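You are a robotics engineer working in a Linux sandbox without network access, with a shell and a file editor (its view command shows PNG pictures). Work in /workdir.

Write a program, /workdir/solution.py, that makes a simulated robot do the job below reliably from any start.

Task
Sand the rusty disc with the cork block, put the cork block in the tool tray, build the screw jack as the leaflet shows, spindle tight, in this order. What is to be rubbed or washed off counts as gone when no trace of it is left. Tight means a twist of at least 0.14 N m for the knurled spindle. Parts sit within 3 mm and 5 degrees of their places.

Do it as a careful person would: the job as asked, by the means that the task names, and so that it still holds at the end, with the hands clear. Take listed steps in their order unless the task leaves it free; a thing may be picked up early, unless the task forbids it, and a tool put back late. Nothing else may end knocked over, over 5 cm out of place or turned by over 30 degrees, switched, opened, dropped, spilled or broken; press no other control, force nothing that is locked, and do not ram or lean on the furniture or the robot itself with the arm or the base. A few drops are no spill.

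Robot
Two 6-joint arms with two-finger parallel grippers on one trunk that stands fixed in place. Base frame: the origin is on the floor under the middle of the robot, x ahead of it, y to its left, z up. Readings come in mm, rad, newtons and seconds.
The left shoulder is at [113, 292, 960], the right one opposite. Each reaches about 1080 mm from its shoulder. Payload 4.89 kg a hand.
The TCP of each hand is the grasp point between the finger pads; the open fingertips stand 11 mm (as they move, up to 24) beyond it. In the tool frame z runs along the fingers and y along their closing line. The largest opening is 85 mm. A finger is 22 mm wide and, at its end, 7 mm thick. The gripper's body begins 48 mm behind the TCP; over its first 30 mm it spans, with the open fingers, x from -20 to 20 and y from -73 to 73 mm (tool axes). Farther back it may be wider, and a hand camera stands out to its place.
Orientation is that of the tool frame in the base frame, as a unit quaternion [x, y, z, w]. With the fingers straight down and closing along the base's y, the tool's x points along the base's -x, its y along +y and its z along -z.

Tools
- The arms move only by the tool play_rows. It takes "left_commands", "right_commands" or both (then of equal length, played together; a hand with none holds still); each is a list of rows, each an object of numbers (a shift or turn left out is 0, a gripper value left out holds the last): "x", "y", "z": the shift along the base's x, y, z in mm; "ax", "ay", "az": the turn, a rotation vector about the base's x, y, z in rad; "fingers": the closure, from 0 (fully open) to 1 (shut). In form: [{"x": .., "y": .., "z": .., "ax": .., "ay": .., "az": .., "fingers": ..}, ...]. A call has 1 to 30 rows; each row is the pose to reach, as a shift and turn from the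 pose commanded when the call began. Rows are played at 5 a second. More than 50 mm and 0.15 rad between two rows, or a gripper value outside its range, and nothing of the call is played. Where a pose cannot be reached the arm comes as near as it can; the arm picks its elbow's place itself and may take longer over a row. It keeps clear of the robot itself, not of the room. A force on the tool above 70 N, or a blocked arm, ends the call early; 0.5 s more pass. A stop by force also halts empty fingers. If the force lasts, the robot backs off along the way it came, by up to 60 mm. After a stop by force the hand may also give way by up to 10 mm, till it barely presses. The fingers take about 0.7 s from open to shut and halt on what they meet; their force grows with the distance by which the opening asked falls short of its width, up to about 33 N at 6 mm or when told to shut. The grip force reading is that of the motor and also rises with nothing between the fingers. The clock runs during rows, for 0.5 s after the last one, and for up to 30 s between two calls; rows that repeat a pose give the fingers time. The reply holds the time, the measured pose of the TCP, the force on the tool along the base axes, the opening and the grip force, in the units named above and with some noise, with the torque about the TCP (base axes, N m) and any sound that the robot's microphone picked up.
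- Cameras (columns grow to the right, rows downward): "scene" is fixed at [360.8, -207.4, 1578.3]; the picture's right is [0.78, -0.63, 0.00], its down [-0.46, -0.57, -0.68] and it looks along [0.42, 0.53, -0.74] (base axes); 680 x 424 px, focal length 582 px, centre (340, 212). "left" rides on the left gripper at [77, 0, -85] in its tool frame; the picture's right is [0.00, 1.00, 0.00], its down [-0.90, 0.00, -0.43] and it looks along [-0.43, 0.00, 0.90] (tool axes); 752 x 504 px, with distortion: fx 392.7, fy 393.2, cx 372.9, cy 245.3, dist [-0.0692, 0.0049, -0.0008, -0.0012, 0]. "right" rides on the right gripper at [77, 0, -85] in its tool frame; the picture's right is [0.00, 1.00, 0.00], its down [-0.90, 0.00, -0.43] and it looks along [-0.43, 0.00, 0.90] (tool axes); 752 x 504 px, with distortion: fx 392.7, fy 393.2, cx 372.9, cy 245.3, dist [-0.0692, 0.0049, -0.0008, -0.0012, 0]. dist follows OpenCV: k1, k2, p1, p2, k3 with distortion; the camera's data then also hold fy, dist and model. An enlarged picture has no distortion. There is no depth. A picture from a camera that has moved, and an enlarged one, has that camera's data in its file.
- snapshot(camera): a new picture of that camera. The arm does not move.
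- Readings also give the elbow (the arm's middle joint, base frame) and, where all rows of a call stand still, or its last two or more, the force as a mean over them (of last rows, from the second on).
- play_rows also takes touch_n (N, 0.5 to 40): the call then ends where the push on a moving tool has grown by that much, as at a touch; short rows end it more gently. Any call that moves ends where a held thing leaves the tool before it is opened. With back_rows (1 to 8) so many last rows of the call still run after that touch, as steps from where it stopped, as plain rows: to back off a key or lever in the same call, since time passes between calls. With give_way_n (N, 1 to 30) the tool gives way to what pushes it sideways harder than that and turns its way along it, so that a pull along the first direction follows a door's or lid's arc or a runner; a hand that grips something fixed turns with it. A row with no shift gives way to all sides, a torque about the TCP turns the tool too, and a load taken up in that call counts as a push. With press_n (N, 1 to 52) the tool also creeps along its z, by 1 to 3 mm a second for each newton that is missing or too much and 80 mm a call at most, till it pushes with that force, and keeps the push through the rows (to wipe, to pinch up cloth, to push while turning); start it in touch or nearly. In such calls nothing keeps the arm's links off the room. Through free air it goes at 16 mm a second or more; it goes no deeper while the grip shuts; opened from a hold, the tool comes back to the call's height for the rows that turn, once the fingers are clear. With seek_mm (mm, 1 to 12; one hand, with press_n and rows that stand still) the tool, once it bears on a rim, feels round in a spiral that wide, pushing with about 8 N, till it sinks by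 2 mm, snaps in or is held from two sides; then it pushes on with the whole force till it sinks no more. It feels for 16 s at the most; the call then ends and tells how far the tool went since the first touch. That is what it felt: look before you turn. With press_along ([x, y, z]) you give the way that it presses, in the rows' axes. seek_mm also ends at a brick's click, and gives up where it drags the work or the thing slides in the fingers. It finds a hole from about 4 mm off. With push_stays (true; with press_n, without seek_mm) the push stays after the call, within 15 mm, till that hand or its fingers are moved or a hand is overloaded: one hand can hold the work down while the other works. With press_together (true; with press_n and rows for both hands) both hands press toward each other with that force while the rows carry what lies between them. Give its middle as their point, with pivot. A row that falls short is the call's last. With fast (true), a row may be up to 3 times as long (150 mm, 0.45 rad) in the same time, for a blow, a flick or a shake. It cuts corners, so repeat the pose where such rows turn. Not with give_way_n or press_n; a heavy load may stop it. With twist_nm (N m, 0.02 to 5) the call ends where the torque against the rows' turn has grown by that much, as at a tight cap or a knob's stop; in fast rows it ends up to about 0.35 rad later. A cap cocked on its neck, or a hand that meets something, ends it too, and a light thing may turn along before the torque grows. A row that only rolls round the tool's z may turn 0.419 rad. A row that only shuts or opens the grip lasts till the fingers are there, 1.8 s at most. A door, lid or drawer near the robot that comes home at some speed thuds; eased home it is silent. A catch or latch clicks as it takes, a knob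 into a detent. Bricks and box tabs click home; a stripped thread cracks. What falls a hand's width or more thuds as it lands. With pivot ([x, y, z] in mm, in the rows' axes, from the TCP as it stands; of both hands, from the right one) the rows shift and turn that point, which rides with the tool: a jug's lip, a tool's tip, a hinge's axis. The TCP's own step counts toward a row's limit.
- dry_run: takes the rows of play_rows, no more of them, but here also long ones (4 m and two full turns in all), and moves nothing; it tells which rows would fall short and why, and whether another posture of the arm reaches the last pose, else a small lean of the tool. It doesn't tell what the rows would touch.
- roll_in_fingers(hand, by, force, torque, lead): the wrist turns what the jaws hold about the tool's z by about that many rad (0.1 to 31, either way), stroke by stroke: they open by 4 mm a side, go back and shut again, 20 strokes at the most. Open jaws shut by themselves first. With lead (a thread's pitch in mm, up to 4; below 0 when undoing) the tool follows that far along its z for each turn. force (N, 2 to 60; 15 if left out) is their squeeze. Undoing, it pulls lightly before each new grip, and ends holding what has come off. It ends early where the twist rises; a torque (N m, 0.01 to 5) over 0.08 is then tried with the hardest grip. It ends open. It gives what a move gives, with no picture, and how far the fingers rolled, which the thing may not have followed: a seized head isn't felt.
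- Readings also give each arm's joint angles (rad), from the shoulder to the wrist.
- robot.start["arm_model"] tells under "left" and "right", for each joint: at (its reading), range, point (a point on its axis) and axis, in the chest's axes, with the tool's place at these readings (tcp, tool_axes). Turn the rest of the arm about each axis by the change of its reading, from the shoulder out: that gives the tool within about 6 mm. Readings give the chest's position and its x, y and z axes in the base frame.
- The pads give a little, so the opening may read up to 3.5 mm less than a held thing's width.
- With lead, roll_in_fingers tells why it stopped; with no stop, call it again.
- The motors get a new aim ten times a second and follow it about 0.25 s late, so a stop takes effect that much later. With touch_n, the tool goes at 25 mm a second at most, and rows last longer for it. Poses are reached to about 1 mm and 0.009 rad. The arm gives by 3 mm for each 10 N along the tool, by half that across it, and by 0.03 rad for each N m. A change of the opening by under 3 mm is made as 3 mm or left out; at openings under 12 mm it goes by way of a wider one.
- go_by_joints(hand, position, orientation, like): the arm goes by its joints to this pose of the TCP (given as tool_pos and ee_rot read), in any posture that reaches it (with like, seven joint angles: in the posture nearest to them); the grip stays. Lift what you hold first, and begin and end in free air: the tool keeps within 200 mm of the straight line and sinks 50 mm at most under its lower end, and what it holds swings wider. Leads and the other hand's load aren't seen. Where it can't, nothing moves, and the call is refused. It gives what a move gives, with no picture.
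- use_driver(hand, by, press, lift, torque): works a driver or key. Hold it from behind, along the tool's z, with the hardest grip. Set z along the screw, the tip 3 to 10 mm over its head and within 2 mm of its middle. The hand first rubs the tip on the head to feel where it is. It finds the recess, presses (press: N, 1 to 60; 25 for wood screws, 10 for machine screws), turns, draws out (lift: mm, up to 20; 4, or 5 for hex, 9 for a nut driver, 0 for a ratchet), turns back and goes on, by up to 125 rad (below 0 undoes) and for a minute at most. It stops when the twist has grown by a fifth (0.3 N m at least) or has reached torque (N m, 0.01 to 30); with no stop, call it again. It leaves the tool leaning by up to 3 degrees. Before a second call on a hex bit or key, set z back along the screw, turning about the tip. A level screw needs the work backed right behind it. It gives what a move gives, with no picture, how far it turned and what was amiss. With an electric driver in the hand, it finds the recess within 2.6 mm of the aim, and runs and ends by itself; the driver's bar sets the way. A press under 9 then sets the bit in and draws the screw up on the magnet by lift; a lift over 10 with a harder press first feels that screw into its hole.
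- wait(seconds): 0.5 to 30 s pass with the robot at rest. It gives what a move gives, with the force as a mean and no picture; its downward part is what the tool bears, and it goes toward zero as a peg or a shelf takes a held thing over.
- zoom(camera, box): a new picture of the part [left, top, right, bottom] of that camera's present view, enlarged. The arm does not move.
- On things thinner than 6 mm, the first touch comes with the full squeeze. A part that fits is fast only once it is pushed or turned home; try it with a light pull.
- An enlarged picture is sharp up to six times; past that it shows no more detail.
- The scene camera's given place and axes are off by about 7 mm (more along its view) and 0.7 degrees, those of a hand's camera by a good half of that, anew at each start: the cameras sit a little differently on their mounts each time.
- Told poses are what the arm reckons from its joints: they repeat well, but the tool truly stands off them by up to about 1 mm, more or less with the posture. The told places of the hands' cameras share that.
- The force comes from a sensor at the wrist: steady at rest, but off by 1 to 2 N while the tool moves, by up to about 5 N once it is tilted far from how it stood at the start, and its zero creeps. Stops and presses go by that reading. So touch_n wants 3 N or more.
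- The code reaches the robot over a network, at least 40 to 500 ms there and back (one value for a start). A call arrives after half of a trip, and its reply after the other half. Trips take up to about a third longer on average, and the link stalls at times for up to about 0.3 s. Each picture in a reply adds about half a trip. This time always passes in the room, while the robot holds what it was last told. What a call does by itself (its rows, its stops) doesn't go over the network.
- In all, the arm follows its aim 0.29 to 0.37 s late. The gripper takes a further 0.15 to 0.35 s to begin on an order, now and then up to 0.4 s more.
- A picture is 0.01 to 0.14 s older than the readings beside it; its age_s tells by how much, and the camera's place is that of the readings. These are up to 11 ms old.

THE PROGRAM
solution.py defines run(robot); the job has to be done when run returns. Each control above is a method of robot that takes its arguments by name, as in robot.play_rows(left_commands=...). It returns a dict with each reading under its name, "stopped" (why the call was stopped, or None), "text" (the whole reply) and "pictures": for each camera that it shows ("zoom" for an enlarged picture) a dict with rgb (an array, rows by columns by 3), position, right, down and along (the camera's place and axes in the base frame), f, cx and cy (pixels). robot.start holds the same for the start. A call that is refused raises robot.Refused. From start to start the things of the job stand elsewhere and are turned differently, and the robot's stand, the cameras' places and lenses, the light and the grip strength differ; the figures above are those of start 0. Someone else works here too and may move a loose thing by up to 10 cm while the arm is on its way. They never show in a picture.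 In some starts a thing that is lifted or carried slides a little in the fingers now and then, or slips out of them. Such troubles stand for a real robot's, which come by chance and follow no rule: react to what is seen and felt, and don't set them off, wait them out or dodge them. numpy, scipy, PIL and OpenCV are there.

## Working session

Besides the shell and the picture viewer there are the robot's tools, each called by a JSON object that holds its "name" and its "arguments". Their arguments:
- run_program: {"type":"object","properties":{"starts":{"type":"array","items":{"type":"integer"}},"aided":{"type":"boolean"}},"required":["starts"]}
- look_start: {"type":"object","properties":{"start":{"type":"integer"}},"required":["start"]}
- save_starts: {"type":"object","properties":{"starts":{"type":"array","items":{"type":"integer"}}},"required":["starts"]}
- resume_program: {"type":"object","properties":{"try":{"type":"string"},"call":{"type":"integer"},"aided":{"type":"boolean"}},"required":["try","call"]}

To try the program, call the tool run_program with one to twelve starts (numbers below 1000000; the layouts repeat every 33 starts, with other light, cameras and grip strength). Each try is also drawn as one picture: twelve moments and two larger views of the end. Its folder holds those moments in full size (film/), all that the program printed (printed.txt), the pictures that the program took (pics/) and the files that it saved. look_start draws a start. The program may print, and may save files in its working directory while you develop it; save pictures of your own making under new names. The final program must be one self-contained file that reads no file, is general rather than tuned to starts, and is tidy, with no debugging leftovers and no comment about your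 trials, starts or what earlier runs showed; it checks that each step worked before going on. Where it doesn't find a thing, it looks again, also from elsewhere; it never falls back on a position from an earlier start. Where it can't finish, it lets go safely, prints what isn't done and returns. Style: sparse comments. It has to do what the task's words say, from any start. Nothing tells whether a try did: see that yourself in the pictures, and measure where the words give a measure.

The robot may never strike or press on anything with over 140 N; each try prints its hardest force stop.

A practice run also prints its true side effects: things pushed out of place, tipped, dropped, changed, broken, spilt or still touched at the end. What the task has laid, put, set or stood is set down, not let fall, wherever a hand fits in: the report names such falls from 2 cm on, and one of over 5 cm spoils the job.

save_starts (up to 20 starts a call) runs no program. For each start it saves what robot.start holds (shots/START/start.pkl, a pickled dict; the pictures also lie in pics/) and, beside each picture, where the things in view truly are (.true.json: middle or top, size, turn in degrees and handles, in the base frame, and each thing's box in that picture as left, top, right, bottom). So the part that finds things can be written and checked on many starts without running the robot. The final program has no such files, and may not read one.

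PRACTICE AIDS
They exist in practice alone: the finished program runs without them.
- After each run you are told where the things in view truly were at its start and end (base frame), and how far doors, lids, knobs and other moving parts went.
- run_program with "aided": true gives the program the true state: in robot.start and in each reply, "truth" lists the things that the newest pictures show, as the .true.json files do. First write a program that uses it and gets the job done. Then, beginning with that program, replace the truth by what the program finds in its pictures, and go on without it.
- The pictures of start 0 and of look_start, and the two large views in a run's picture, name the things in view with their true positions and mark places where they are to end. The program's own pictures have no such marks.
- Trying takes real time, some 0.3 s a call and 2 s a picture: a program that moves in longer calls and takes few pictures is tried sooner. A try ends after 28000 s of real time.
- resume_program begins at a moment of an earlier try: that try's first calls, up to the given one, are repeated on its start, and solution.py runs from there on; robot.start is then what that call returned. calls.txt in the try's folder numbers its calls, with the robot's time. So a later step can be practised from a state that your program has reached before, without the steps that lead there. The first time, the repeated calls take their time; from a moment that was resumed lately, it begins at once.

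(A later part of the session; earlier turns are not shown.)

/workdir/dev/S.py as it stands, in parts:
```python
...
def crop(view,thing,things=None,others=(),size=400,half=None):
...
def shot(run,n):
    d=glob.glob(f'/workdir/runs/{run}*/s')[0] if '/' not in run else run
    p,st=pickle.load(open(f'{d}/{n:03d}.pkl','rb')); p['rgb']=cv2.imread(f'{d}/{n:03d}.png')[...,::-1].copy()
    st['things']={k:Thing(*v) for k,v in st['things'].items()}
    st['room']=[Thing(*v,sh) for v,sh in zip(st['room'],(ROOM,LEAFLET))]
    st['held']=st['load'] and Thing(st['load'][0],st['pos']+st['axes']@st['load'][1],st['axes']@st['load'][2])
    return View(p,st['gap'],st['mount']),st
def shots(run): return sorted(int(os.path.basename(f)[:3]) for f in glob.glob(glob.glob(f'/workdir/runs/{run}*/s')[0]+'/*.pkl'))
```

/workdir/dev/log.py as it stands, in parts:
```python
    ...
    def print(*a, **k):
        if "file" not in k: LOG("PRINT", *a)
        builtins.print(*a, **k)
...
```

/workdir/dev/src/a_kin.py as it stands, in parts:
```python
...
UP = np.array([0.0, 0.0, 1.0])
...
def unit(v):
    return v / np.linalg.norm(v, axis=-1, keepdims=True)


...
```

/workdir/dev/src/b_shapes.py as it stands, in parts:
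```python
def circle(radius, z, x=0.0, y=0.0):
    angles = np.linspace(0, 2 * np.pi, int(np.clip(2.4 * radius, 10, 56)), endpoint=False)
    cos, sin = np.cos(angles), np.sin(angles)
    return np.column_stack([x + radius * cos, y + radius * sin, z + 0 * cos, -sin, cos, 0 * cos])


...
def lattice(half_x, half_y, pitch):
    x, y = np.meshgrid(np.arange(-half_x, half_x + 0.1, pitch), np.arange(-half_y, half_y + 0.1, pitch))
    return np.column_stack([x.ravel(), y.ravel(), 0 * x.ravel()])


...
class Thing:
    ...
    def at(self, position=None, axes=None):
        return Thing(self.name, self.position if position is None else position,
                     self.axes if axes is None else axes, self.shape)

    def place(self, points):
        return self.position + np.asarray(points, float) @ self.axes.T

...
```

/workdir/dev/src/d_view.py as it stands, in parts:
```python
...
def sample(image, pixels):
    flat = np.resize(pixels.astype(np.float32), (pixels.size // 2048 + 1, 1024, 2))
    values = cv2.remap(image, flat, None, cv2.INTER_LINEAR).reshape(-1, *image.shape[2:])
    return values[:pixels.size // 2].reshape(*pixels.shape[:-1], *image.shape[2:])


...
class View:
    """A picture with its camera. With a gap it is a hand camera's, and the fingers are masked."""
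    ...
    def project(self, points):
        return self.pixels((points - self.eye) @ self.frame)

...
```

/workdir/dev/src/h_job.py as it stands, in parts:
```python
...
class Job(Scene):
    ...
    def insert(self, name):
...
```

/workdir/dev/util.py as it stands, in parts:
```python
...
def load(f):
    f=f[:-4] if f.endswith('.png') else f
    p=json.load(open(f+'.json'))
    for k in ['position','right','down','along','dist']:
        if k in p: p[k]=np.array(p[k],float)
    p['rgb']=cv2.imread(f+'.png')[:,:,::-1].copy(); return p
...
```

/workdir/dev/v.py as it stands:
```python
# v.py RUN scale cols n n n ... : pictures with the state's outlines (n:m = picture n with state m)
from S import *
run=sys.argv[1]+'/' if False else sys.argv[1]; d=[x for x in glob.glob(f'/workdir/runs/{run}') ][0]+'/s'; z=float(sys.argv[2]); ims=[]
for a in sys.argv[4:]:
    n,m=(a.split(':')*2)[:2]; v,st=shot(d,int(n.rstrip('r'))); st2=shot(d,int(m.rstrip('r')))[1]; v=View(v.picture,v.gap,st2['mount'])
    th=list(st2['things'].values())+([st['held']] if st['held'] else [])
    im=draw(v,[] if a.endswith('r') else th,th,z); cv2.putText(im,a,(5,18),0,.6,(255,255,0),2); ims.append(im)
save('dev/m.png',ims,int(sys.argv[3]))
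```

```bash
cd /workdir && grep -n "" runs/019_start20/log.txt | sed -n '1,200p' | cut -c1-220 | awk 'NR<=14 || NR>=28' | head -90; echo; grep -n -B8 -A14 "did not close" runs/019_start31/log.txt | cut -c1-220
```

```text
1:[26] body 0.79 [919.87 358.47 739.93] [-3.22 -1.44 -9.56  0.18 -1.57 -1.3 ]
2:[26] holder 0.82 [904.89 223.75 739.69] [-3.22 -1.44 -9.56  0.18 -1.57 -1.3 ]
3:[26] leaflet 0.6908746 [75. 32. -0.]
4:[26] find rack 0.73 [865.1  528.34 739.77] [-0. -0.  1.]
5:[26] find tray 0.97 [851.55 111.22 739.98] [0. 0. 1.]
6:[26] find block 0.95 [779.33 254.91 756.61] [-0.01 -0.01  1.  ]
7:[26] find saddle 0.94 [722.09 358.72 753.84] [-0.02  0.01  1.  ]
8:[26] find ring 0.91 [872.45 521.47 772.85] [0.04 0.01 1.  ]
9:[26] find spindle 0.58 [931.89 475.72 760.88] [-0.92 -0.    0.39]
10:[26] found body [919.9 358.5 739.9] holder [904.9 223.7 739.7] disc [904.6 223.8 763.2] rack [865.1 528.4 739.7] tray [851.5 111.9 740.1] block [779.3 255.  756.5] saddle [722.2 358.7 753.9] ring [872.4 521.4 772.9] s
11:[26] done find the things
12:[28] update tray 0.89 [-0.17  0.78 -0.  ]
13:[28] update block 0.95 [-0.46  0.21 -0.01]
14:[28] update saddle 0.87 [-0.54 -0.06 -0.  ]
28:[64] update tray 0.96 [-0.36 -0.78 -0.01]
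29:[64] lower block shift [-0.36 -0.79 -0.01] z [-0.02 -0.   -1.  ]
30:[69] touch [-0.33 -0.34 -2.72] [0.6 0.6 0.3]
31:[75] examine block 0.94 [850.13 111.2  760.12] [-0.53 -0.29  2.77] [ 0.01 -0.01  1.  ]
32:[75] stowed? [-0.89 -0.4   4.22] [40.89 24.41  0.22]
33:[75] done put the block in the tray
34:[77] update ring 0.93 [-0.66  0.19 -0.  ]
35:[77] update spindle 0.62 [-0.18 -0.32  0.  ]
36:[77] pick spindle cost 0.50 gap 32 z [ 0.    0.61 -0.8 ] at [931.71 475.41 760.88] [-0.76  0.52  0.4 ]
37:[86] inhand spindle 0.68 [0.14 0.17 0.05] [ 0.5   0.19 -0.45] -0.04
38:[88] inhand spindle 0.65 [0.81 0.76 0.03] [-0.92  0.34  3.72] -0.10
39:[88] lower spindle shift [0. 0. 0.] z [ 0.  0. -1.]
40:[93] touch [-0.39  0.12  4.72] [-0.4  0.2 -1.9]
41:[99] examine spindle 0.63 [781.05 271.65 759.86] [-3.37 -6.9  -4.81] [-1.    0.   -0.03]
42:[102] update tray 0.92 [ 0.07  0.24 -0.  ]
43:[102] update block 0.85 [-0.44  0.84 -0.  ]
44:[102] update disc 0.89 [0.01 1.3  0.  ]
45:[102] update spindle 0.72 [-0.43 -0.11 -0.  ]
46:[102] pick spindle cost 0.04 gap 56 z [ 0.63 -0.37 -0.68] at [780.62 271.55 759.86] [-0.87  0.5  -0.03]
47:[111] inhand spindle 0.71 [0.28 0.1  0.22] [ 0.89  0.01 -0.89] -1.03
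48:[113] inhand spindle 0.77 [0.15 0.37 0.21] [-0.01  0.19 -0.87] -0.95
49:[113] update body 0.79 [-0.39 -0.15 -0.01]
50:[113] lower spindle shift [-0.41 -0.15 -0.01] z [ 0.35  0.61 -0.71]
51:[118] touch [0.23 0.24 0.45] [-0.8 -0.2 -3.1]
52:[124] examine spindle 0.72 [920.15 358.77 839.32] [ 0.42  0.25 -0.72] [0. 0. 1.]
53:[130] roll None 17.45 [ 0.42  0.48 -9.24]
54:[131] roll the twist at the wrist rose to the torque asked for 7.59 [  0.52   0.48 -14.84]
55:[136] examine spindle 0.82 [920.19 358.42 824.43] [ 0.71  0.1  -0.54] [ 0.   -0.01  1.  ]
56:[136] seated? spindle [0.72 0.18 0.55] 0.00
57:[136] done screw the spindle in tight
58:[138] update ring 0.94 [0.71 0.24 0.  ]
59:[138] pick ring cost 0.00 gap 48 z [ 0. -0. -1.] at [872.46 521.86 772.92] [-0.  0.  1.]
60:[146] PRINT Trying again: the fingers did not close on the ring
61:[150] find ring 0.93 [902.47 526.92 774.41] [-0.04  0.02  1.  ]
62:[154] examine ring 0.57 [902.62 526.69 774.42] [ 0.15 -0.23  0.01] [0.03 0.02 1.  ]
63:[160] find ring 0.90 [902.63 526.93 773.05] [0.06 0.01 1.  ]
64:[162] update ring 0.00 [-0.71 -0.16 -0.  ]
65:[164] find ring 0.92 [902.61 527.21 773.88] [-0.    0.04  1.  ]
66:[168] examine ring 0.54 [902.3  527.01 773.49] [-0.3  -0.2  -0.39] [0.04 0.01 1.  ]
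67:[174] find ring 0.90 [902.49 526.89 772.81] [0.06 0.01 1.  ]
68:[176] update ring 0.00 [-0.5 -0.2 -0. ]
69:[178] find ring 0.93 [902.5  527.11 773.8 ] [0.   0.05 1.  ]
70:[182] examine ring 0.54 [902.44 527.11 773.87] [-0.07 -0.    0.07] [0.03 0.03 1.  ]
71:[188] find ring 0.90 [902.59 526.95 772.99] [0.05 0.   1.  ]
72:[190] update ring 0.00 [-0.39  0.03 -0.  ]
73:[192] find ring 0.93 [902.64 526.94 774.11] [-0.01  0.03  1.  ]
74:[196] examine ring 0.47 [902.26 527.07 773.88] [-0.38  0.14 -0.24] [0.04 0.01 1.  ]
75:[202] find ring 0.89 [902.46 526.94 773.32] [0.07 0.04 1.  ]
76:[204] update ring 0.00 [-0.15 -0.01 -0.  ]
77:[206] find ring 0.92 [902.64 527.18 774.4 ] [-0.    0.05  1.  ]
78:[210] examine ring 0.52 [902.36 527.07 773.62] [-0.28 -0.11 -0.78] [0.03 0.02 1.  ]
79:[216] find ring 0.90 [902.53 526.66 772.96] [0.04 0.01 1.  ]
80:[216] PRINT Trying again: the ring is not where it was seen
81:[218] update ring 0.00 [-0.53  0.3  -0.  ]
82:[220] find ring 0.92 [902.43 527.28 774.3 ] [-0.    0.03  1.  ]
83:[224] examine ring 0.52 [902.24 527.05 773.31] [-0.18 -0.23 -0.99] [0.03 0.01 1.  ]
84:[230] find ring 0.89 [902.53 526.99 773.21] [0.06 0.03 1.  ]
85:[232] update ring 0.07 [-0.34 -0.35 -0.  ]
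86:[234] find ring 0.92 [902.83 527.09 774.14] [0.   0.07 1.  ]
87:[238] examine ring 0.52 [902.53 526.94 774.09] [-0.3  -0.15 -0.04] [0.04 0.01 1.  ]
88:[244] find ring 0.90 [902.48 526.77 772.85] [0.03 0.01 1.  ]
89:[246] update ring 0.00 [-0.38  0.04 -0.  ]
90:[248] find ring 0.93 [902.46 527.26 774.31] [-0.    0.04  1.  ]
91:[252] examine ring 0.53 [902.08 527.09 773.51] [-0.38 -0.17 -0.8 ] [0.05 0.01 1.  ]
92:[258] find ring 0.90 [902.45 526.81 773.44] [0.06 0.03 1.  ]
93:[260] update ring 0.00 [-0.66  0.16 -0.  ]
94:[262] find ring 0.92 [903.01 527.13 774.45] [-0.01  0.06  1.  ]
95:[266] examine ring 0.51 [902.37 527.04 773.37] [-0.64 -0.09 -1.08] [0.04 0.02 1.  ]
96:[272] find ring 0.90 [902.53 526.77 773.08] [0.07 0.01 1.  ]
97:[272] PRINT Trying again: the ring is not where it was seen
98:[274] update ring 0.00 [-0.67 -0.1  -0.  ]
99:[276] find ring 0.92 [902.7  526.98 774.24] [0.   0.05 1.  ]
100:[280] examine ring 0.50 [902.22 527.13 773.03] [-0.49  0.15 -1.21] [0.04 0.01 1.  ]
101:[286] find ring 0.89 [902.56 526.87 773.09] [0.06 0.04 1.  ]
102:[288] update ring 0.00 [-0.65  0.28 -0.  ]
103:[290] find ring 0.90 [902.84 527.02 774.15] [-0.01  0.05  1.  ]

53-[128] roll None 17.28 [ -0.55  -1.31 -10.72]
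54-[129] roll the twist at the wrist rose to the torque asked for 7.63 [ -0.45  -1.11 -14.42]
55-[134] examine spindle 0.82 [820.18 310.35 823.14] [-0.56 -0.86 -1.63] [ 0.02 -0.01  1.  ]
56-[134] seated? spindle [-0.68 -0.84  0.24] 0.00
57-[134] done screw the spindle in tight
58-[136] update saddle 0.94 [-1.43  0.3   0.  ]
59-[136] update ring 0.95 [ 0.49 -0.29 -0.  ]
60-[136] pick ring cost 0.00 gap 48 z [-0. -0. -1.] at [752.43 485.49 772.48] [0. 0. 1.]
61:[144] PRINT Trying again: the fingers did not close on the ring
62-[147] find ring 0.95 [782.27 482.81 773.29] [-0.04  0.01  1.  ]
63-[151] examine ring 0.82 [782.54 482.48 773.44] [ 0.26 -0.33  0.15] [0.02 0.02 1.  ]
64-[153] update saddle 0.92 [0.28 0.2  0.  ]
65-[153] update ring 0.94 [ 0.1 -0.3 -0. ]
66-[153] pick ring cost 0.00 gap 48 z [ 0.  0. -1.] at [782.55 482.13 773.38] [-0. -0.  1.]
67-[162] inhand ring 0.86 [0.05 0.16 0.17] [0.05 0.14 0.29] -0.76
68-[164] inhand ring 0.85 [0.01 0.22 0.16] [ 0.27 -0.01  0.24] -0.75
69-[164] update body 0.65 [-0.62 -0.77  0.  ]
70-[164] lower ring shift [-0.62 -0.77  0.  ] z [-0.  0. -1.]
71-[169] touch [ 0.19 -0.33  1.13] [ 0.4 -0.7  0.7]
72-[175] examine ring 0.81 [820.29 310.68 836.83] [-0.07  0.55 -0.85] [0.03 0.01 1.  ]
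73-[175] seated? ring [0.11 0.2  0.24] 0.00
74-[175] done put the ring on the spindle
75-[177] update saddle 0.92 [ 0.24 -0.65 -0.  ]
```

```bash
cd /workdir && python3 dev/v.py 019_start20 0.6 3 138 150 152 154 162 158 && sed -n '/^\[137\]/,/^\[163\]/p' runs/019_start20/trace.txt | cut -c1-230
```

```text
[137] play_rows {'left_commands': 6} cpu 48 404.4 [871.2, 521.5, 863.6] [0.0, -0.1, 0.5] [-0.01, -0.01, 0.02] 48.0 
[138] snapshot {'camera': 'left'} cpu 48 
[138] update ring 0.94 [0.71 0.24 0.  ]
[138] pick ring cost 0.00 gap 48 z [ 0. -0. -1.] at [872.46 521.86 772.92] [-0.  0.  1.]
[139] play_rows {'left_commands': 1} cpu 48 405.4 [872.4, 521.6, 837.6] [-0.6, 0.2, 0.6] [-0.04, -0.08, 0.01] 48.0 
[140] play_rows {'left_commands': 8, 'touch_n': 6} cpu 48 407.7 [872.5, 522.1, 800.8] [-0.3, 0.5, 0.9] [-0.1, -0.04, 0.03] 48.0 
[141] play_rows {'left_commands': 4, 'touch_n': 6} cpu 48 409.2 [872.8, 521.2, 793.2] [-0.8, 0.8, 0.2] [-0.12, -0.12, 0.03] 48.0 
[142] play_rows {'left_commands': 2} cpu 48 410.2 [872.4, 522.1, 793.4] [-0.3, 0.5, 0.7] [-0.07, -0.02, 0.01] 48.0 
[143] play_rows {'left_commands': 2} cpu 48 411.3 [872.5, 522.1, 793.3] [-0.3, 0.1, 0.9] [-0.02, -0.03, 0.02] 48.0 
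[144] play_rows {'left_commands': 2} cpu 48 412.4 [872.5, 522.2, 793.3] [-0.3, 0.5, 1.0] [-0.09, -0.04, 0.01] 48.0 
[145] play_rows {'left_commands': 4} cpu 48 414.4 [872.5, 522.2, 793.3] [-0.6, 0.3, 0.6] [-0.06, -0.08, 0.01] 0.0 
[146] play_rows {'left_commands': 4} cpu 48 416.5 [872.5, 522.2, 793.3] [-0.5, 0.5, 0.9] [-0.09, -0.06, 0.01] 48.4 
[146] PRINT Trying again: the fingers did not close on the ring
[147] play_rows {'left_commands': 5} cpu 48 418.2 [872.5, 522.3, 838.1] [0.3, 0.5, -0.3] [-0.09, 0.06, -0.01] 48.4 
[148] play_rows {'left_commands': 14} cpu 48 421.7 [864.0, 516.6, 916.6] [-0.7, 0.7, 0.0] [-0.13, -0.08, 0.0] 85.2 
[149] play_rows {'left_commands': 13} cpu 48 425.0 [847.4, 510.0, 981.7] [-1.1, -0.2, 0.4] [0.02, -0.12, -0.01] 85.2 
[150] snapshot {'camera': 'left'} cpu 48 
[150] find ring 0.93 [902.47 526.92 774.41] [-0.04  0.02  1.  ]
[151] play_rows {'left_commands': 4} cpu 49 427.1 [902.6, 526.6, 873.3] [-0.1, 0.5, 0.6] [-0.09, 0.01, 0.01] 85.2 
[152] snapshot {'camera': 'left'} cpu 49 
[153] play_rows {'left_commands': 15} cpu 49 431.0 [902.5, 526.5, 874.4] [-0.3, 0.0, 0.4] [0.02, -0.04, 0.02] 85.2 
[154] snapshot {'camera': 'left'} cpu 49 
[154] examine ring 0.57 [902.62 526.69 774.42] [ 0.15 -0.23  0.01] [0.03 0.02 1.  ]
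[155] play_rows {'left_commands': 14} cpu 49 435.1 [776.7, 572.0, 1032.4] [-0.7, -0.3, 0.1] [0.03, -0.11, 0.04] 85.2 
[156] snapshot {'camera': 'left'} cpu 49 
[157] play_rows {'left_commands': 6} cpu 49 437.2 [774.1, 386.4, 1033.7] [-0.5, 0.5, 0.7] [-0.09, -0.03, 0.0] 85.2 
[158] snapshot {'camera': 'left'} cpu 49 
[159] play_rows {'left_commands': 6} cpu 50 439.3 [775.1, 199.4, 1031.7] [-1.1, -0.1, 0.8] [0.03, -0.1, 0.02] 85.2 
[160] snapshot {'camera': 'left'} cpu 50 
[160] find ring 0.90 [902.63 526.93 773.05] [0.06 0.01 1.  ]
[161] play_rows {'left_commands': 11} cpu 51 443.7 [902.6, 527.6, 863.3] [-0.8, 1.0, 0.4] [-0.16, -0.12, 0.03] 48.4 
[162] snapshot {'camera': 'left'} cpu 51 
[162] update ring 0.00 [-0.71 -0.16 -0.  ]
[163] play_rows {'left_commands': 4} cpu 51 445.4 [878.0, 514.5, 982.2] [-0.7, -0.5, 0.6] [0.04, -0.07, 0.02] 85.2 
```

View /workdir/dev/m.png

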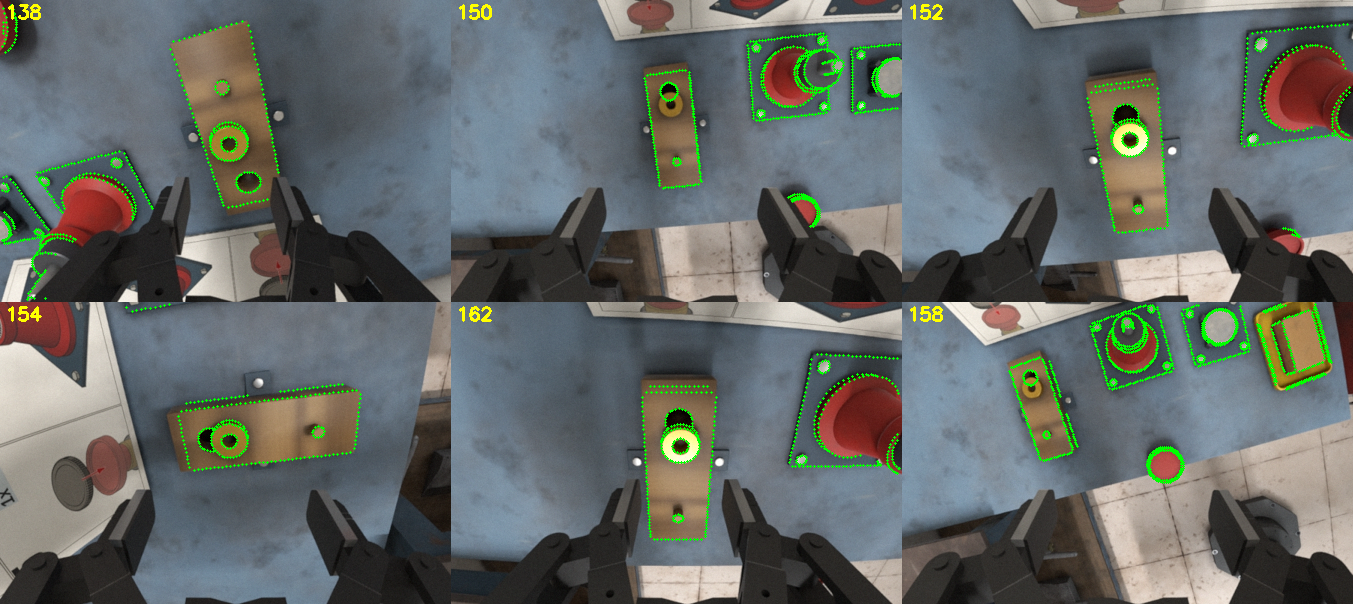

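```bash
cd /workdir && cat dev/S.py && cat > dev/t23.py <<'E'
import sys; sys.path.insert(0,'dev')
from S import *
import pickle
for n in (138,152,154,162):
    p,st=pickle.load(open(f'runs/019_start20/s/{n:03d}.pkl','rb'))
    p['rgb']=cv2.imread(f'runs/019_start20/s/{n:03d}.png')[...,::-1]
    v=View(p,st['gap'],st['mount'])
    t=Thing(*st['things']['ring'])
    px=v.project(t.place(t.shape.skin))
    c=sample(v.rgb.astype(np.float32),px)
    tone=sample(v.tone,px)
    print(n,np.percentile(c,[5,50,95],axis=0).round(), np.percentile(-np.diff(tone),[5,50,95],axis=0).round(2))
E
python3 dev/t23.py
```

```text
import glob,sys,os,json,time,pickle
sys.path.insert(0,'/workdir/dev')
for _f in sorted(glob.glob('/workdir/dev/src/*.py')): exec(compile(open(_f).read(),_f,'exec'))
import util
_vi=View.__init__
def _vi2(self,p,*a,**k):
    _vi(self,p,*a,**k); self.picture=p
View.__init__=_vi2
LAST=[]
LOG=lambda *a: LAST.__setitem__(slice(None),a)
from util import load,truth,save,start
np.set_printoptions(precision=2,suppress=True,linewidth=170)
DS={int(d.split('start')[1]):d for d in glob.glob('/workdir/runs/01[123]_start*')}
DS=dict(sorted(DS.items()))
NAMES={'block':'cork block','disc':'rusty disc','ring':'thrust ring','saddle':'jack saddle','spindle':'knurled spindle','tray':'tool tray'}
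def pics(s): return [load(f) for f in sorted(glob.glob(DS[s]+'/pics/*.png')) if '/000_' not in f]
def mounts():
    f='/workdir/dev/mounts.pkl'
    return pickle.load(open(f,'rb')) if os.path.exists(f) else {}
def views(s):
    m=mounts().get(s,np.zeros(6)); return [View(p,85,m) for p in pics(s)]
def draw(view,things,others=(),z=1,box=None,mask=False):
    im=cv2.resize(view.rgb,None,fx=z,fy=z,interpolation=cv2.INTER_CUBIC)
    if mask: im=(im*(0.5+0.5*cv2.resize(view.free,None,fx=z,fy=z))[...,None]+60*(1-cv2.resize(view.free,None,fx=z,fy=z))[...,None]*[0,1,0]).astype(np.uint8)
    for t in things:
        P=t.place(t.shape.outline(t.local(view.eye))[:,:3]); P=P[view.sees(P,[t,*others])]
        if len(P):
          for u in (view.project(P)+0.5)*z-0.5: cv2.circle(im,(int(round(u[0])),int(round(u[1]))),1,(0,255,0),-1)
    return im
def crop(view,thing,things=None,others=(),size=400,half=None):
    half=half or thing.shape.extent*0.95
    r=half*view.focal[0]/((thing.position-view.eye)@view.frame[:,2]); c=view.project(thing.position+(UP*25 if thing.name=='body' else 0)); z=size/2/r
    M=np.array([[z,0,size/2-c[0]*z],[0,z,size/2-c[1]*z]])
    im=cv2.warpAffine(view.rgb,M,(size,size),flags=cv2.INTER_CUBIC)
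    im=np.clip(im*(150/max(np.percentile(im,90),60)),0,255).astype(np.uint8) if np.percentile(im,90)<150 else im
    for t in (things if things is not None else [thing]):
        P=t.place(t.shape.outline(t.local(view.eye))[:,:3]); P=P[view.sees(P,[t,*others])]
        if len(P):
          for u in view.project(P)*z+M[:,2]: cv2.circle(im,(int(round(u[0])),int(round(u[1]))),1,(0,255,0),-1)
    return im
def shot(run,n):
    d=glob.glob(f'/workdir/runs/{run}*/s')[0] if '/' not in run else run
    p,st=pickle.load(open(f'{d}/{n:03d}.pkl','rb')); p['rgb']=cv2.imread(f'{d}/{n:03d}.png')[...,::-1].copy()
    st['things']={k:Thing(*v) for k,v in st['things'].items()}
    st['room']=[Thing(*v,sh) for v,sh in zip(st['room'],(ROOM,LEAFLET))]
    st['held']=st['load'] and Thing(st['load'][0],st['pos']+st['axes']@st['load'][1],st['axes']@st['load'][2])
    return View(p,st['gap'],st['mount']),st
def shots(run): return sorted(int(os.path.basename(f)[:3]) for f in glob.glob(glob.glob(f'/workdir/runs/{run}*/s')[0]+'/*.pkl'))
138 [[161. 124.  45.]
 [165. 128.  50.]
 [169. 132.  52.]] [[0.23 0.77]
 [0.23 0.8 ]
 [0.24 0.82]]
152 [[253. 236. 121.]
 [255. 254. 161.]
 [255. 255. 216.]] [[-0.    0.16]
 [ 0.    0.43]
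 [ 0.07  0.6 ]]
154 [[142. 107.  39.]
 [153. 117.  45.]
 [159. 122.  48.]] [[0.23 0.77]
 [0.24 0.79]
 [0.25 0.81]]
162 [[253. 242. 134.]
 [255. 254. 175.]
 [255. 255. 222.]] [[-0.    0.13]
 [ 0.    0.34]
 [ 0.05  0.54]]
```

```bash
cd /workdir && grep -n -B6 -A16 "slipped" runs/019_start12/log.txt | cut -c1-200; grep -h "rust" runs/019*/log.txt | cut -c1-120; grep -h "seated? disc" runs/019*/log.txt; grep -h seek runs/019*/log.txt;  grep -h "touch" runs/019*/log.txt | wc -l
```

```text
77-[182] done put the saddle on the spindle
78-[184] update tray 0.97 [ 1.13  0.2  -0.  ]
79-[184] update block 0.85 [-0.49  0.4  -0.  ]
80-[184] update disc 0.87 [-1.03  0.42 -0.  ]
81-[184] pick disc cost 0.00 gap 66 z [-0. -0. -1.] at [803.9  175.61 762.86] [0. 0. 1.]
82-[193] inhand disc 0.75 [0.05 0.35 0.36] [-0.57  0.02 -0.19] -1.61
83:[194] PRINT Trying again: the disc slipped out of the fingers
84-[197] find disc 0.96 [795.32 236.26 743.56] [ 0.01 -0.    1.  ]
85-[201] examine disc 0.91 [795.48 237.89 747.21] [0.17 1.63 3.65] [-0.01  0.03  1.  ]
86-[203] update disc 0.83 [-0.01  0.95  0.01]
87-[203] pick disc cost 0.80 gap 66 z [-0.    0.2  -0.98] at [795.42 238.8  747.37] [0. 0. 1.]
88-[212] inhand disc 0.71 [0.46 1.47 0.79] [ 3.12  0.03 -0.22] 3.63
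89-[214] inhand disc 0.69 [0.37 0.82 0.97] [ 2.03  0.23 -0.59] 4.43
90-[214] update saddle 0.68 [-0.25  0.19  0.  ]
91-[214] lower disc shift [-0.25  0.19  0.  ] z [ 0.    0.26 -0.97]
92-[219] touch [0.04 0.1  0.34] [ 0.3 -0.3  1.1]
93-[225] examine disc 0.95 [819.81 310.86 872.83] [-0.35  0.34 -0.38] [ 0.09 -0.17  0.98]
94-[225] seated? disc [-0.49  0.13 -0.05] 0.00
95-[225] done lay the disc in the saddle
96-[229] examine tray 0.98 [746.24  79.79 739.84] [-0.35 -0.13 -0.13] [-0.  0.  1.]
97-[233] examine block 0.92 [744.96  79.81 759.66] [ 0.16 -0.42 -0.4 ] [0.01 0.   1.  ]
98-[237] examine disc 0.97 [819.6  311.02 870.06] [-0.11  0.28 -0.18] [ 0.06 -0.    1.  ]
99-[237] stowed? [ 1.28 -0.02  3.81] [41.49 24.37  0.19]
[47] rust [0.16 0.18 0.21 0.23] False
[59] rust [0.16 0.19 0.21 0.23] [-0.01 -0.    0.01  0.01]
[49] rust [0.06 0.09 0.12 0.13] False
[61] rust [0.06 0.09 0.12 0.13] [-0.   -0.    0.    0.01]
[50] rust [-0.01  0.02  0.05  0.06] False
[62] rust [-0.    0.02  0.04  0.06] [-0.01 -0.    0.    0.01]
[50] rust [0.11 0.14 0.17 0.19] False
[62] rust [0.11 0.14 0.17 0.19] [-0.01 -0.    0.01  0.02]
[49] rust [0.1  0.12 0.14 0.16] False
[61] rust [0.09 0.12 0.14 0.15] [-0.01  0.    0.01  0.01]
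[50] rust [0.12 0.15 0.18 0.19] False
[62] rust [0.12 0.15 0.18 0.19] [-0.01 -0.    0.01  0.01]
[50] rust [0.03 0.06 0.08 0.1 ] False
[62] rust [0.03 0.06 0.09 0.1 ] [-0.01 -0.    0.01  0.02]
[49] rust [0.06 0.08 0.12 0.13] False
[61] rust [0.06 0.08 0.12 0.13] [-0.01 -0.    0.01  0.01]
[49] rust [0.1  0.13 0.16 0.17] False
[61] rust [0.1  0.13 0.16 0.17] [-0.01  0.    0.01  0.02]
[49] rust [-0.05 -0.02  0.01  0.02] False
[61] rust [-0.05 -0.02  0.01  0.02] [-0.01 -0.    0.01  0.01]
[217] seated? disc [-0.24  0.33 -0.12] 0.00
[229] seated? disc [-0.24  0.26 -0.14] 0.00
[225] seated? disc [-0.49  0.13 -0.05] 0.00
[237] seated? disc [-0.6   0.26  0.03] 0.00
[184] seated? disc [-0.35  0.2   0.04] 0.00
[196] seated? disc [-0.36  0.29  0.22] 0.00
[191] seated? disc [-0.28 -0.34  0.19] 0.00
[203] seated? disc [-0.15 -0.69  0.1 ] 0.00
[182] seated? disc [ 0.28  0.06 -0.06] 0.00
[194] seated? disc [0.13 0.37 0.32] 0.00
[207] seated? disc [-0.58  0.28  0.41] 0.00
[219] seated? disc [-0.42  0.15  0.12] 0.00
[182] seated? disc [-0.03 -0.27 -0.13] 0.00
[194] seated? disc [ 0.07 -0.25 -0.12] 0.00
[215] seated? disc [ 0.24  0.03 -0.19] 0.00
[227] seated? disc [ 0.29  0.09 -0.16] 0.00
[223] seated? disc [-0.43  0.32  0.51] 0.00
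[235] seated? disc [-0.32  0.15  0.1 ] 0.00
[126] seek [ 2.04  0.11 -0.08] [-0.4 -1.7  0.2]
73
```

```bash
cd /workdir && cat > dev/t24.py <<'E'
import sys; sys.path.insert(0,'dev')
from S import *
rows=[]
for d in sorted(glob.glob('runs/019_start*'))[:10]:
    r=d.split('/')[1]
    ns=shots(r)
    v,st=shot(r,ns[-2] if 'start20' not in r else 138)
    t=st['things']['disc']
    v0,st0=shot(r,[n for n in ns if n<=26][-3])
    a=crop(v0,st0['things']['holder'].at(st0['things']['holder'].position+UP*27),[],size=270,half=32)
    b=crop(v,t,[],size=270,half=32)
    rows.append(np.vstack([a,b]))
im=np.vstack([np.hstack(rows[:5]),np.hstack(rows[5:])])
cv2.imwrite('dev/m.png',im[...,::-1])
E
python3 dev/t24.py
```

```text
(no output)
```

View /workdir/dev/m.png

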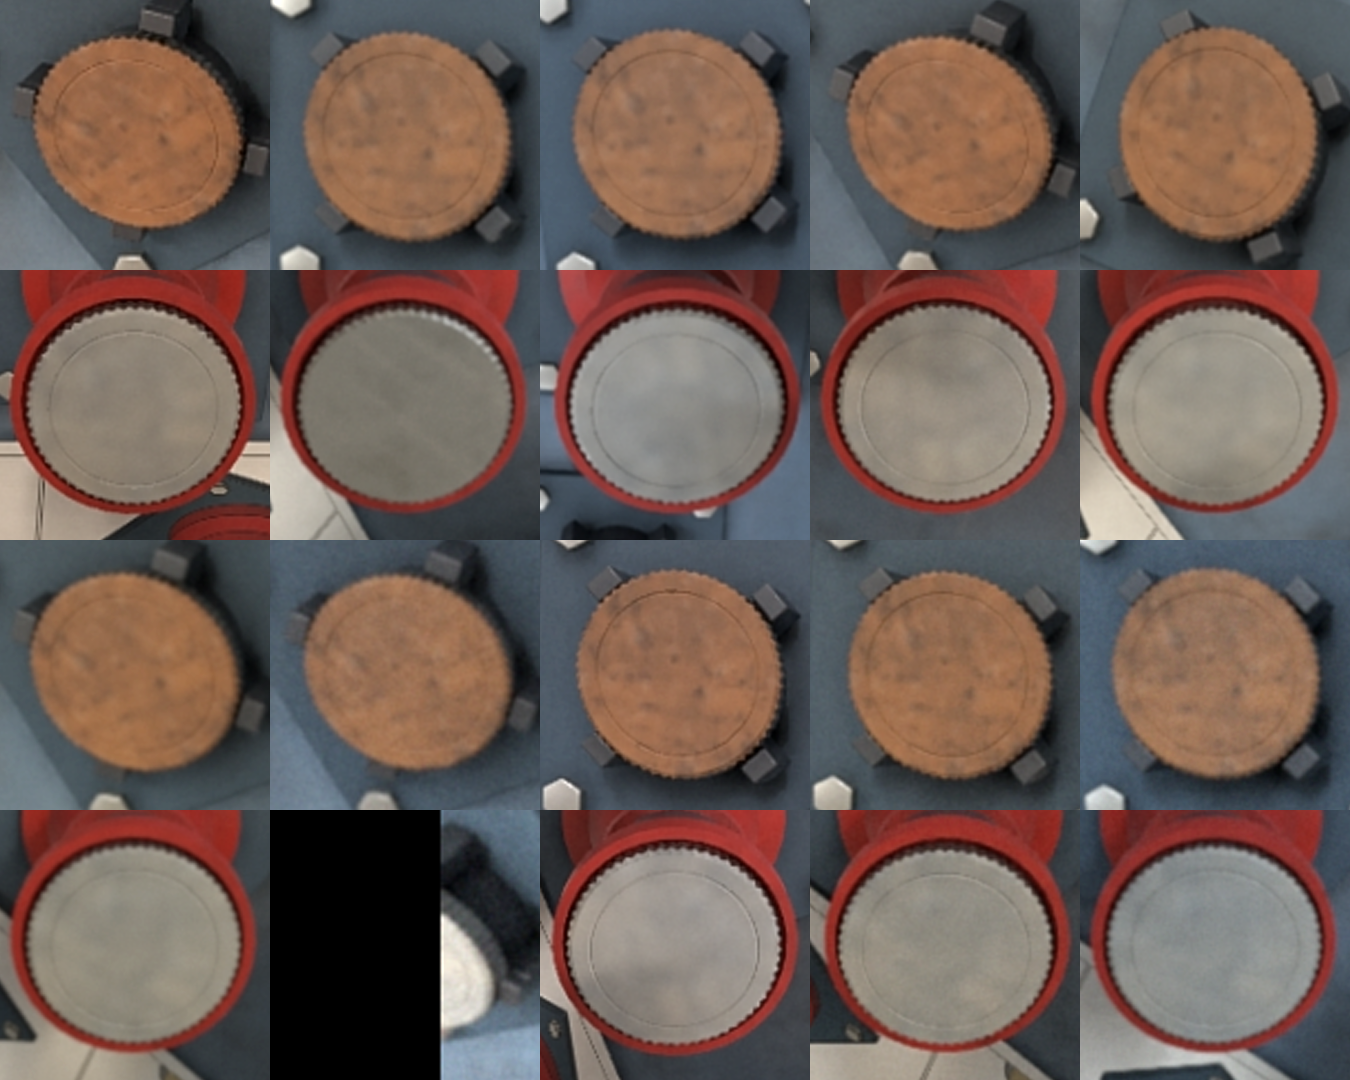

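```bash
cd /workdir && ls dev; grep -l "disc slipped" runs/*/log.txt; cat > dev/t25.py <<'E'
import sys; sys.path.insert(0,'dev')
from S import *
radii=np.arange(16,23.1,0.25)
def prof(v,t):
    best=None
    ang=np.linspace(0,2*np.pi,120,endpoint=False)
    ring=np.column_stack([np.cos(ang),np.sin(ang),0*ang])
    pts=t.place(radii[:,None,None]*ring+3.5*UP)
    out=[]
    for s in lattice(1.5,1.5,0.25):
        p=sample(v.tone,v.project(pts+s)).mean(axis=(1,2))
        d=(p[:-10]+p[10:])/2-p[5:-5]
        out.append((d.max(),radii[5:-5][d.argmax()],s,p.mean()))
    return max(out,key=lambda o:o[0])
for d in sorted(glob.glob('runs/01[6789]_start*')):
    r=d.split('/')[1]
    L=open(d+'/log.txt').read().split('\n')
    ns=[int(l[1:l.index(']')]) for l in L if 'examine disc' in l]
    if not ns: continue
    n=ns[-1]; all_=shots(r)
    l=[x for x in L if x.startswith(f'[{n}] examine disc')][0]
    pos=np.array(l.split('[')[2].split(']')[0].split(),float)
    res=[]
    for m in (all_[all_.index(n)-1],n):
        v,st=shot(r,m)
        o=prof(v,Thing('disc',pos,np.eye(3)))
        res.append(f"{o[0]:.4f} r{o[1]:.2f} tone {o[3]:.2f}")
    print(r,n,res,'SLIP' if any('disc slipped' in l for l in L) else '')
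E
python3 dev/t25.py
```

```text
S.py
a.txt
arm0.py
b.txt
cal1.py
e1.py
e2.py
e3.py
e4.py
e5.py
e6.py
ed.py
fits.pkl
kin.py
lib0.py
log.py
m.png
mk.sh
mont.py
mounts.pkl
o1.py
o2.py
o3.py
o4.py
o5.py
o6.py
o7.py
par.sh
sheet.py
sheet0.png
sheet1.png
sheet2.png
src
t1.py
t10.py
t11.py
t12.py
t13.py
t14.py
t15.py
t16.py
t17.py
t18.py
t19.py
t2.py
t20.py
t21.py
t22.py
t23.py
t24.py
t3.py
t4.py
t4.txt
t5.py
t6.py
t7.py
t8.py
t9.py
tab.py
util.py
v.py
runs/017_start25/log.txt
runs/019_start12/log.txt
017_start13 223 ['0.0399 r19.50 tone 4.87', '0.0540 r19.50 tone 4.86'] 
017_start16 270 ['0.0338 r19.50 tone 4.91', '0.0254 r19.50 tone 4.93'] 
017_start21 250 ['0.0350 r19.50 tone 4.95', '0.0445 r19.50 tone 4.98'] 
017_start24 195 ['0.0507 r19.50 tone 5.05', '0.0318 r19.50 tone 5.02'] 
017_start25 294 ['0.0214 r19.50 tone 4.94', '0.0308 r19.75 tone 4.97'] SLIP
017_start26 220 ['0.0415 r19.50 tone 4.94', '0.0364 r19.50 tone 4.96'] 
017_start28 239 ['0.0400 r19.50 tone 4.77', '0.0340 r19.50 tone 4.90'] 
017_start29 198 ['0.0259 r19.50 tone 4.98', '0.0397 r19.50 tone 5.06'] 
018_start10 245 ['0.0229 r19.50 tone 5.00', '0.0332 r19.50 tone 5.01'] 
018_start22 194 ['0.0382 r19.50 tone 5.09', '0.0297 r19.50 tone 5.04'] 
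018_start25 213 ['0.0249 r19.50 tone 5.09', '0.0283 r19.50 tone 5.14'] 
018_start28 220 ['0.0409 r19.50 tone 5.01', '0.0462 r19.50 tone 4.93'] 
018_start30 250 ['0.0496 r19.50 tone 4.95', '0.0439 r19.50 tone 5.01'] 
018_start4 219 ['0.0313 r19.50 tone 5.03', '0.0303 r19.50 tone 5.09'] 
018_start5 202 ['0.0435 r19.50 tone 4.95', '0.0423 r19.50 tone 4.88'] 
018_start6 223 ['0.0421 r19.50 tone 5.12', '0.0296 r19.50 tone 5.13'] 
018_start7 304 ['0.0490 r19.50 tone 5.06', '0.0302 r19.50 tone 4.99'] 
018_start9 195 ['0.0200 r19.25 tone 5.17', '0.0382 r19.50 tone 5.13'] 
019_start11 229 ['0.0553 r19.75 tone 5.04', '0.0326 r19.50 tone 4.95'] 
019_start12 237 ['0.0064 r20.50 tone 4.97', '0.0140 r20.25 tone 4.83'] SLIP
019_start14 196 ['0.0283 r19.50 tone 5.00', '0.0389 r19.50 tone 4.95'] 
019_start15 203 ['0.0323 r19.50 tone 5.04', '0.0398 r19.50 tone 4.98'] 
019_start17 194 ['0.0342 r19.50 tone 5.20', '0.0325 r19.50 tone 5.06'] 
019_start19 219 ['0.0317 r19.50 tone 4.94', '0.0240 r19.50 tone 4.92'] 
019_start23 194 ['0.0395 r19.50 tone 5.07', '0.0412 r19.50 tone 5.07'] 
019_start27 227 ['0.0447 r19.50 tone 5.06', '0.0278 r19.50 tone 5.02'] 
019_start31 235 ['0.0310 r19.50 tone 4.97', '0.0257 r19.50 tone 4.96'] 
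```

```bash
cd /workdir && cat > dev/t25.py <<'E'
import sys; sys.path.insert(0,'dev')
from S import *
def groove(view,disc,R=19.5,k=1.0):
    rim=unit(circle(24,0)[:,:3])
    shifts=lattice(1.5,1.5,0.3)[:,None]
    inner,mid,outer=(sample(view.tone[...,1],view.project(disc.place(r*rim+shifts+3.5*UP))) for r in (R-k,R,R+k))
    d=((inner+outer)/2-mid)
    s=d.reshape(len(d),8,-1).mean(axis=2)
    return d.mean(axis=1).max(), np.median(s,axis=1).max(), np.sort(s,axis=1)[:,1].max(), (d.mean(axis=1)/d.std(axis=1)).max()
for d in sorted(glob.glob('runs/01[6789]_start*')):
    r=d.split('/')[1]
    L=open(d+'/log.txt').read().split('\n')
    all_=shots(r)
    for l in L:
        if 'examine disc' not in l: continue
        n=int(l[1:l.index(']')])
        pos=np.array(l.split('[')[2].split(']')[0].split(),float)
        res=[];ctl=[]
        for m in (all_[all_.index(n)-1],n):
            v,st=shot(r,m)
            res.append(groove(v,Thing('disc',pos,np.eye(3))))
            ctl.append(groove(v,Thing('disc',pos,np.eye(3)),14))
        print(r,n,np.max(res,axis=0)*[100,100,100,1],np.max(ctl,axis=0)*[100,100,100,1],l.split()[3],pos[2], l.split('[')[-1])
E
python3 dev/t25.py
```

```text
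017_start13 211 [4.77 5.02 3.05 3.25] [0.15 0.27 0.1  0.21] 0.94 870.39 0.01 0.01 1.  ]
017_start13 223 [5.15 5.49 3.51 2.66] [0.23 0.33 0.06 0.32] 0.94 870.54 0.01 0.01 1.  ]
017_start16 201 [1.97 2.01 1.29 2.42] [ 0.05  0.11 -0.02  0.13] 0.95 742.3 -0. -0.  1.]
017_start16 234 [2.31 2.43 1.2  2.61] [ 0.07  0.13 -0.04  0.2 ] 0.94 742.69  0.01 -0.01  1.  ]
017_start16 258 [2.74 2.99 2.07 3.44] [ 0.04  0.09 -0.04  0.11] 0.97 870.06  0.03 -0.05  1.  ]
017_start16 270 [2.74 3.07 1.75 3.37] [ 0.04  0.11 -0.02  0.15] 0.98 870.29  0.03 -0.05  1.  ]
017_start21 238 [3.67 3.48 2.77 2.73] [ 0.17  0.24 -0.01  0.26] 0.96 869.1  0.02 -0.03  1.  ]
017_start21 250 [3.76 4.27 2.37 2.44] [0.19 0.23 0.02 0.29] 0.96 868.96  0.02 -0.03  1.  ]
017_start24 183 [4.19 4.29 2.99 4.1 ] [ 0.02  0.08 -0.07  0.07] 0.96 870.01  0.01 -0.03  1.  ]
017_start24 195 [4.27 4.47 3.6  3.85] [ 0.1   0.09 -0.    0.32] 0.96 869.97  0.01 -0.03  1.  ]
017_start25 176 [1.45 0.41 0.11 0.51] [0.52 0.29 0.   0.19] 0.33 743.87 0.05 0.08 1.  ]
017_start25 186 [0.97 0.26 0.08 0.21] [0.84 0.33 0.12 0.46] 0.41 764.09 -0.02 -0.12  0.99]
017_start25 194 [3.01 3.05 1.91 3.2 ] [ 0.06  0.07 -0.01  0.2 ] 0.95 762.19  0.01 -0.01  1.  ]
017_start25 218 [2.35 2.55 1.53 2.75] [ 0.05  0.11 -0.04  0.18] 0.94 741.83 0.01 0.01 1.  ]
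017_start25 243 [1.36 1.81 0.83 1.07] [0.23 0.11 0.   0.46] 0.95 872.47 -0.02  0.03  1.  ]
017_start25 294 [2.6  2.63 1.51 3.25] [ 0.05  0.05 -0.02  0.18] 0.94 741.97  0.   -0.01  1.  ]
017_start26 184 [3.71 3.99 2.41 2.01] [0.2  0.31 0.17 0.22] 0.90 742.85 0. 0. 1.]
017_start26 208 [3.55 3.67 2.53 2.48] [ 0.33  0.39 -0.04  0.36] 0.96 871.01  0.02 -0.02  1.  ]
017_start26 220 [3.58 3.6  2.41 2.52] [0.28 0.39 0.13 0.39] 0.96 871.19  0.01 -0.01  1.  ]
017_start28 239 [3.54 3.66 2.62 2.67] [ 0.02  0.06 -0.06  0.07] 0.89 742.52 -0.    0.02  1.  ]
017_start29 186 [2.99 3.38 1.84 2.75] [0.07 0.1  0.02 0.16] 0.97 869.85 0.04 0.03 1.  ]
017_start29 198 [3.24 3.68 1.73 3.13] [ 0.05  0.17 -0.05  0.11] 0.97 870.16 0.03 0.03 1.  ]
018_start10 209 [2.97 2.96 2.69 3.49] [ 0.04  0.12 -0.02  0.11] 0.93 872.09  0.03 -0.12  0.99]
018_start10 233 [2.59 2.93 1.5  3.08] [0.09 0.14 0.06 0.19] 0.97 869.07 0.07 0.03 1.  ]
018_start10 245 [2.75 2.7  1.74 2.81] [ 0.06  0.08 -0.05  0.14] 0.98 869.61 0.05 0.03 1.  ]
018_start22 182 [3.63 3.81 2.03 2.77] [ 0.1   0.15 -0.06  0.25] 0.96 870.22  0.02 -0.02  1.  ]
018_start22 194 [3.39 3.33 2.32 3.12] [ 0.07  0.14 -0.05  0.18] 0.96 869.9  0.02 -0.01  1.  ]
018_start25 183 [2.53 2.83 1.56 2.8 ] [ 0.03  0.05 -0.03  0.15] 0.96 872.9  0.09 -0.15  0.98]
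018_start25 201 [4.09 4.   2.69 3.8 ] [ 0.04  0.04 -0.07  0.15] 0.97 870.32 -0.01  0.05  1.  ]
018_start25 213 [2.38 2.45 1.38 2.9 ] [ 0.03  0.08 -0.03  0.1 ] 0.97 870.26 0.05 0.01 1.  ]
018_start28 184 [3.19 3.6  1.45 1.75] [0.11 0.04 0.   0.41] 0.92 872.91  0.1  -0.14  0.98]
018_start28 208 [4.18 4.4  3.28 3.21] [ 0.02  0.02 -0.06  0.07] 0.93 869.83 -0.    0.01  1.  ]
018_start28 220 [4.36 4.38 3.07 2.97] [ 0.    0.06 -0.08  0.01] 0.93 869.59 -0.    0.01  1.  ]
018_start30 214 [4.01 4.42 2.6  2.14] [ 0.09  0.15 -0.02  0.19] 0.93 871.97  0.09 -0.13  0.99]
018_start30 238 [4.57 4.36 3.29 2.93] [ 0.09  0.08 -0.07  0.23] 0.93 869.68  0. -0.  1.]
018_start30 250 [4.53 4.57 2.99 2.96] [ 0.06  0.11 -0.01  0.14] 0.93 869.31  0. -0.  1.]
018_start4 183 [2.65 3.11 1.93 2.41] [0.07 0.11 0.01 0.2 ] 0.96 871.14  0.14 -0.13  0.98]
018_start4 207 [2.64 2.58 2.14 2.74] [ 0.08  0.1  -0.1   0.19] 0.97 868.47  0.04 -0.03  1.  ]
018_start4 219 [2.6  2.74 1.87 2.8 ] [ 0.08  0.13 -0.05  0.21] 0.97 868.5  0.03 -0.04  1.  ]
018_start5 190 [4.39 4.38 2.67 2.97] [0.12 0.14 0.   0.21] 0.94 869.26  0.01 -0.    1.  ]
018_start5 202 [4.01 3.84 2.84 2.7 ] [ 0.13  0.27 -0.05  0.23] 0.94 869.35 0. 0. 1.]
018_start6 211 [3.65 3.91 2.36 3.47] [0.08 0.13 0.01 0.27] 0.96 870.79  0.01 -0.03  1.  ]
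018_start6 223 [3.51 3.7  2.37 3.57] [ 0.06  0.13 -0.05  0.15] 0.96 871.28  0.01 -0.02  1.  ]
018_start7 268 [2.51 2.88 1.66 2.3 ] [ 0.03  0.06 -0.03  0.14] 0.95 872.7 0.09 0.17 0.98]
018_start7 292 [3.69 3.83 2.22 3.2 ] [ 0.05  0.07 -0.02  0.22] 0.96 869.79 0.01 0.02 1.  ]
018_start7 304 [4.12 4.04 3.43 4.01] [ 0.03  0.08 -0.03  0.13] 0.96 869.59  0.01 -0.01  1.  ]
018_start9 183 [2.4  2.8  1.71 2.67] [ 0.07  0.11 -0.04  0.2 ] 0.98 869.49  0.03 -0.04  1.  ]
018_start9 195 [3.   3.13 2.2  3.91] [ 0.06  0.1  -0.04  0.15] 0.98 869.2 -0.04 -0.02  1.  ]
019_start11 217 [3.95 4.23 3.41 2.92] [ 0.06  0.07 -0.05  0.2 ] 0.94 872.57  0.1  -0.17  0.98]
019_start11 229 [4.55 4.9  3.3  3.15] [ 0.07  0.1  -0.03  0.22] 0.94 868.86  0.01 -0.03  1.  ]
019_start12 201 [0.24 0.25 0.08 0.54] [0.13 0.19 0.06 0.38] 0.91 747.21 -0.01  0.03  1.  ]
019_start12 225 [0.19 0.21 0.05 0.42] [0.14 0.18 0.04 0.45] 0.95 872.83  0.09 -0.17  0.98]
019_start12 237 [0.3  0.21 0.13 0.49] [0.12 0.14 0.05 0.33] 0.97 870.06  0.06 -0.    1.  ]
019_start14 184 [3.47 3.85 2.   3.31] [ 0.02  0.1  -0.06  0.06] 0.97 869.8 0.03 0.03 1.  ]
019_start14 196 [3.35 3.87 1.93 3.51] [ 0.04  0.09 -0.02  0.19] 0.97 870.34  0.02 -0.02  1.  ]
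019_start15 191 [3.56 3.98 2.05 3.49] [ 0.08  0.11 -0.03  0.25] 0.96 868.41 0.02 0.02 1.  ]
019_start15 203 [3.54 4.09 2.26 3.42] [ 0.03  0.1  -0.08  0.11] 0.96 868.03 0.02 0.02 1.  ]
019_start17 182 [4.01 4.35 2.77 3.06] [ 0.05  0.07 -0.02  0.16] 0.96 872.32 0.11 0.12 0.99]
019_start17 194 [3.06 2.94 2.29 3.08] [ 0.02  0.05 -0.07  0.07] 0.96 870.66  0.02 -0.    1.  ]
019_start19 207 [1.71 1.87 1.5  2.29] [0.09 0.1  0.01 0.29] 0.96 873.73  0.18 -0.12  0.98]
019_start19 219 [2.62 2.91 1.71 3.31] [ 0.04  0.13 -0.07  0.15] 0.97 870.78  0.05 -0.01  1.  ]
019_start23 182 [3.95 4.18 2.51 2.75] [ 0.05  0.07 -0.07  0.16] 0.95 870.05  0.04 -0.03  1.  ]
019_start23 194 [3.7  3.39 2.58 2.64] [ 0.08  0.11 -0.    0.23] 0.95 870.57 0.02 0.01 1.  ]
019_start27 143 [2.8  2.86 1.9  2.48] [ 0.07  0.07 -0.09  0.15] 0.91 761.67 0. 0. 1.]
019_start27 215 [3.47 3.31 2.22 2.89] [0.1  0.12 0.01 0.23] 0.96 868.97  0.01 -0.02  1.  ]
019_start27 227 [3.74 4.17 2.04 2.63] [ 0.12  0.19 -0.05  0.24] 0.97 869.4  0.01 -0.01  1.  ]
019_start31 223 [2.26 2.53 1.52 2.26] [0.14 0.19 0.07 0.29] 0.97 871.43  0.13 -0.16  0.98]
019_start31 235 [2.54 2.69 1.43 2.9 ] [ 0.04  0.11 -0.07  0.08] 0.98 869.34  0.03 -0.01  1.  ]
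```

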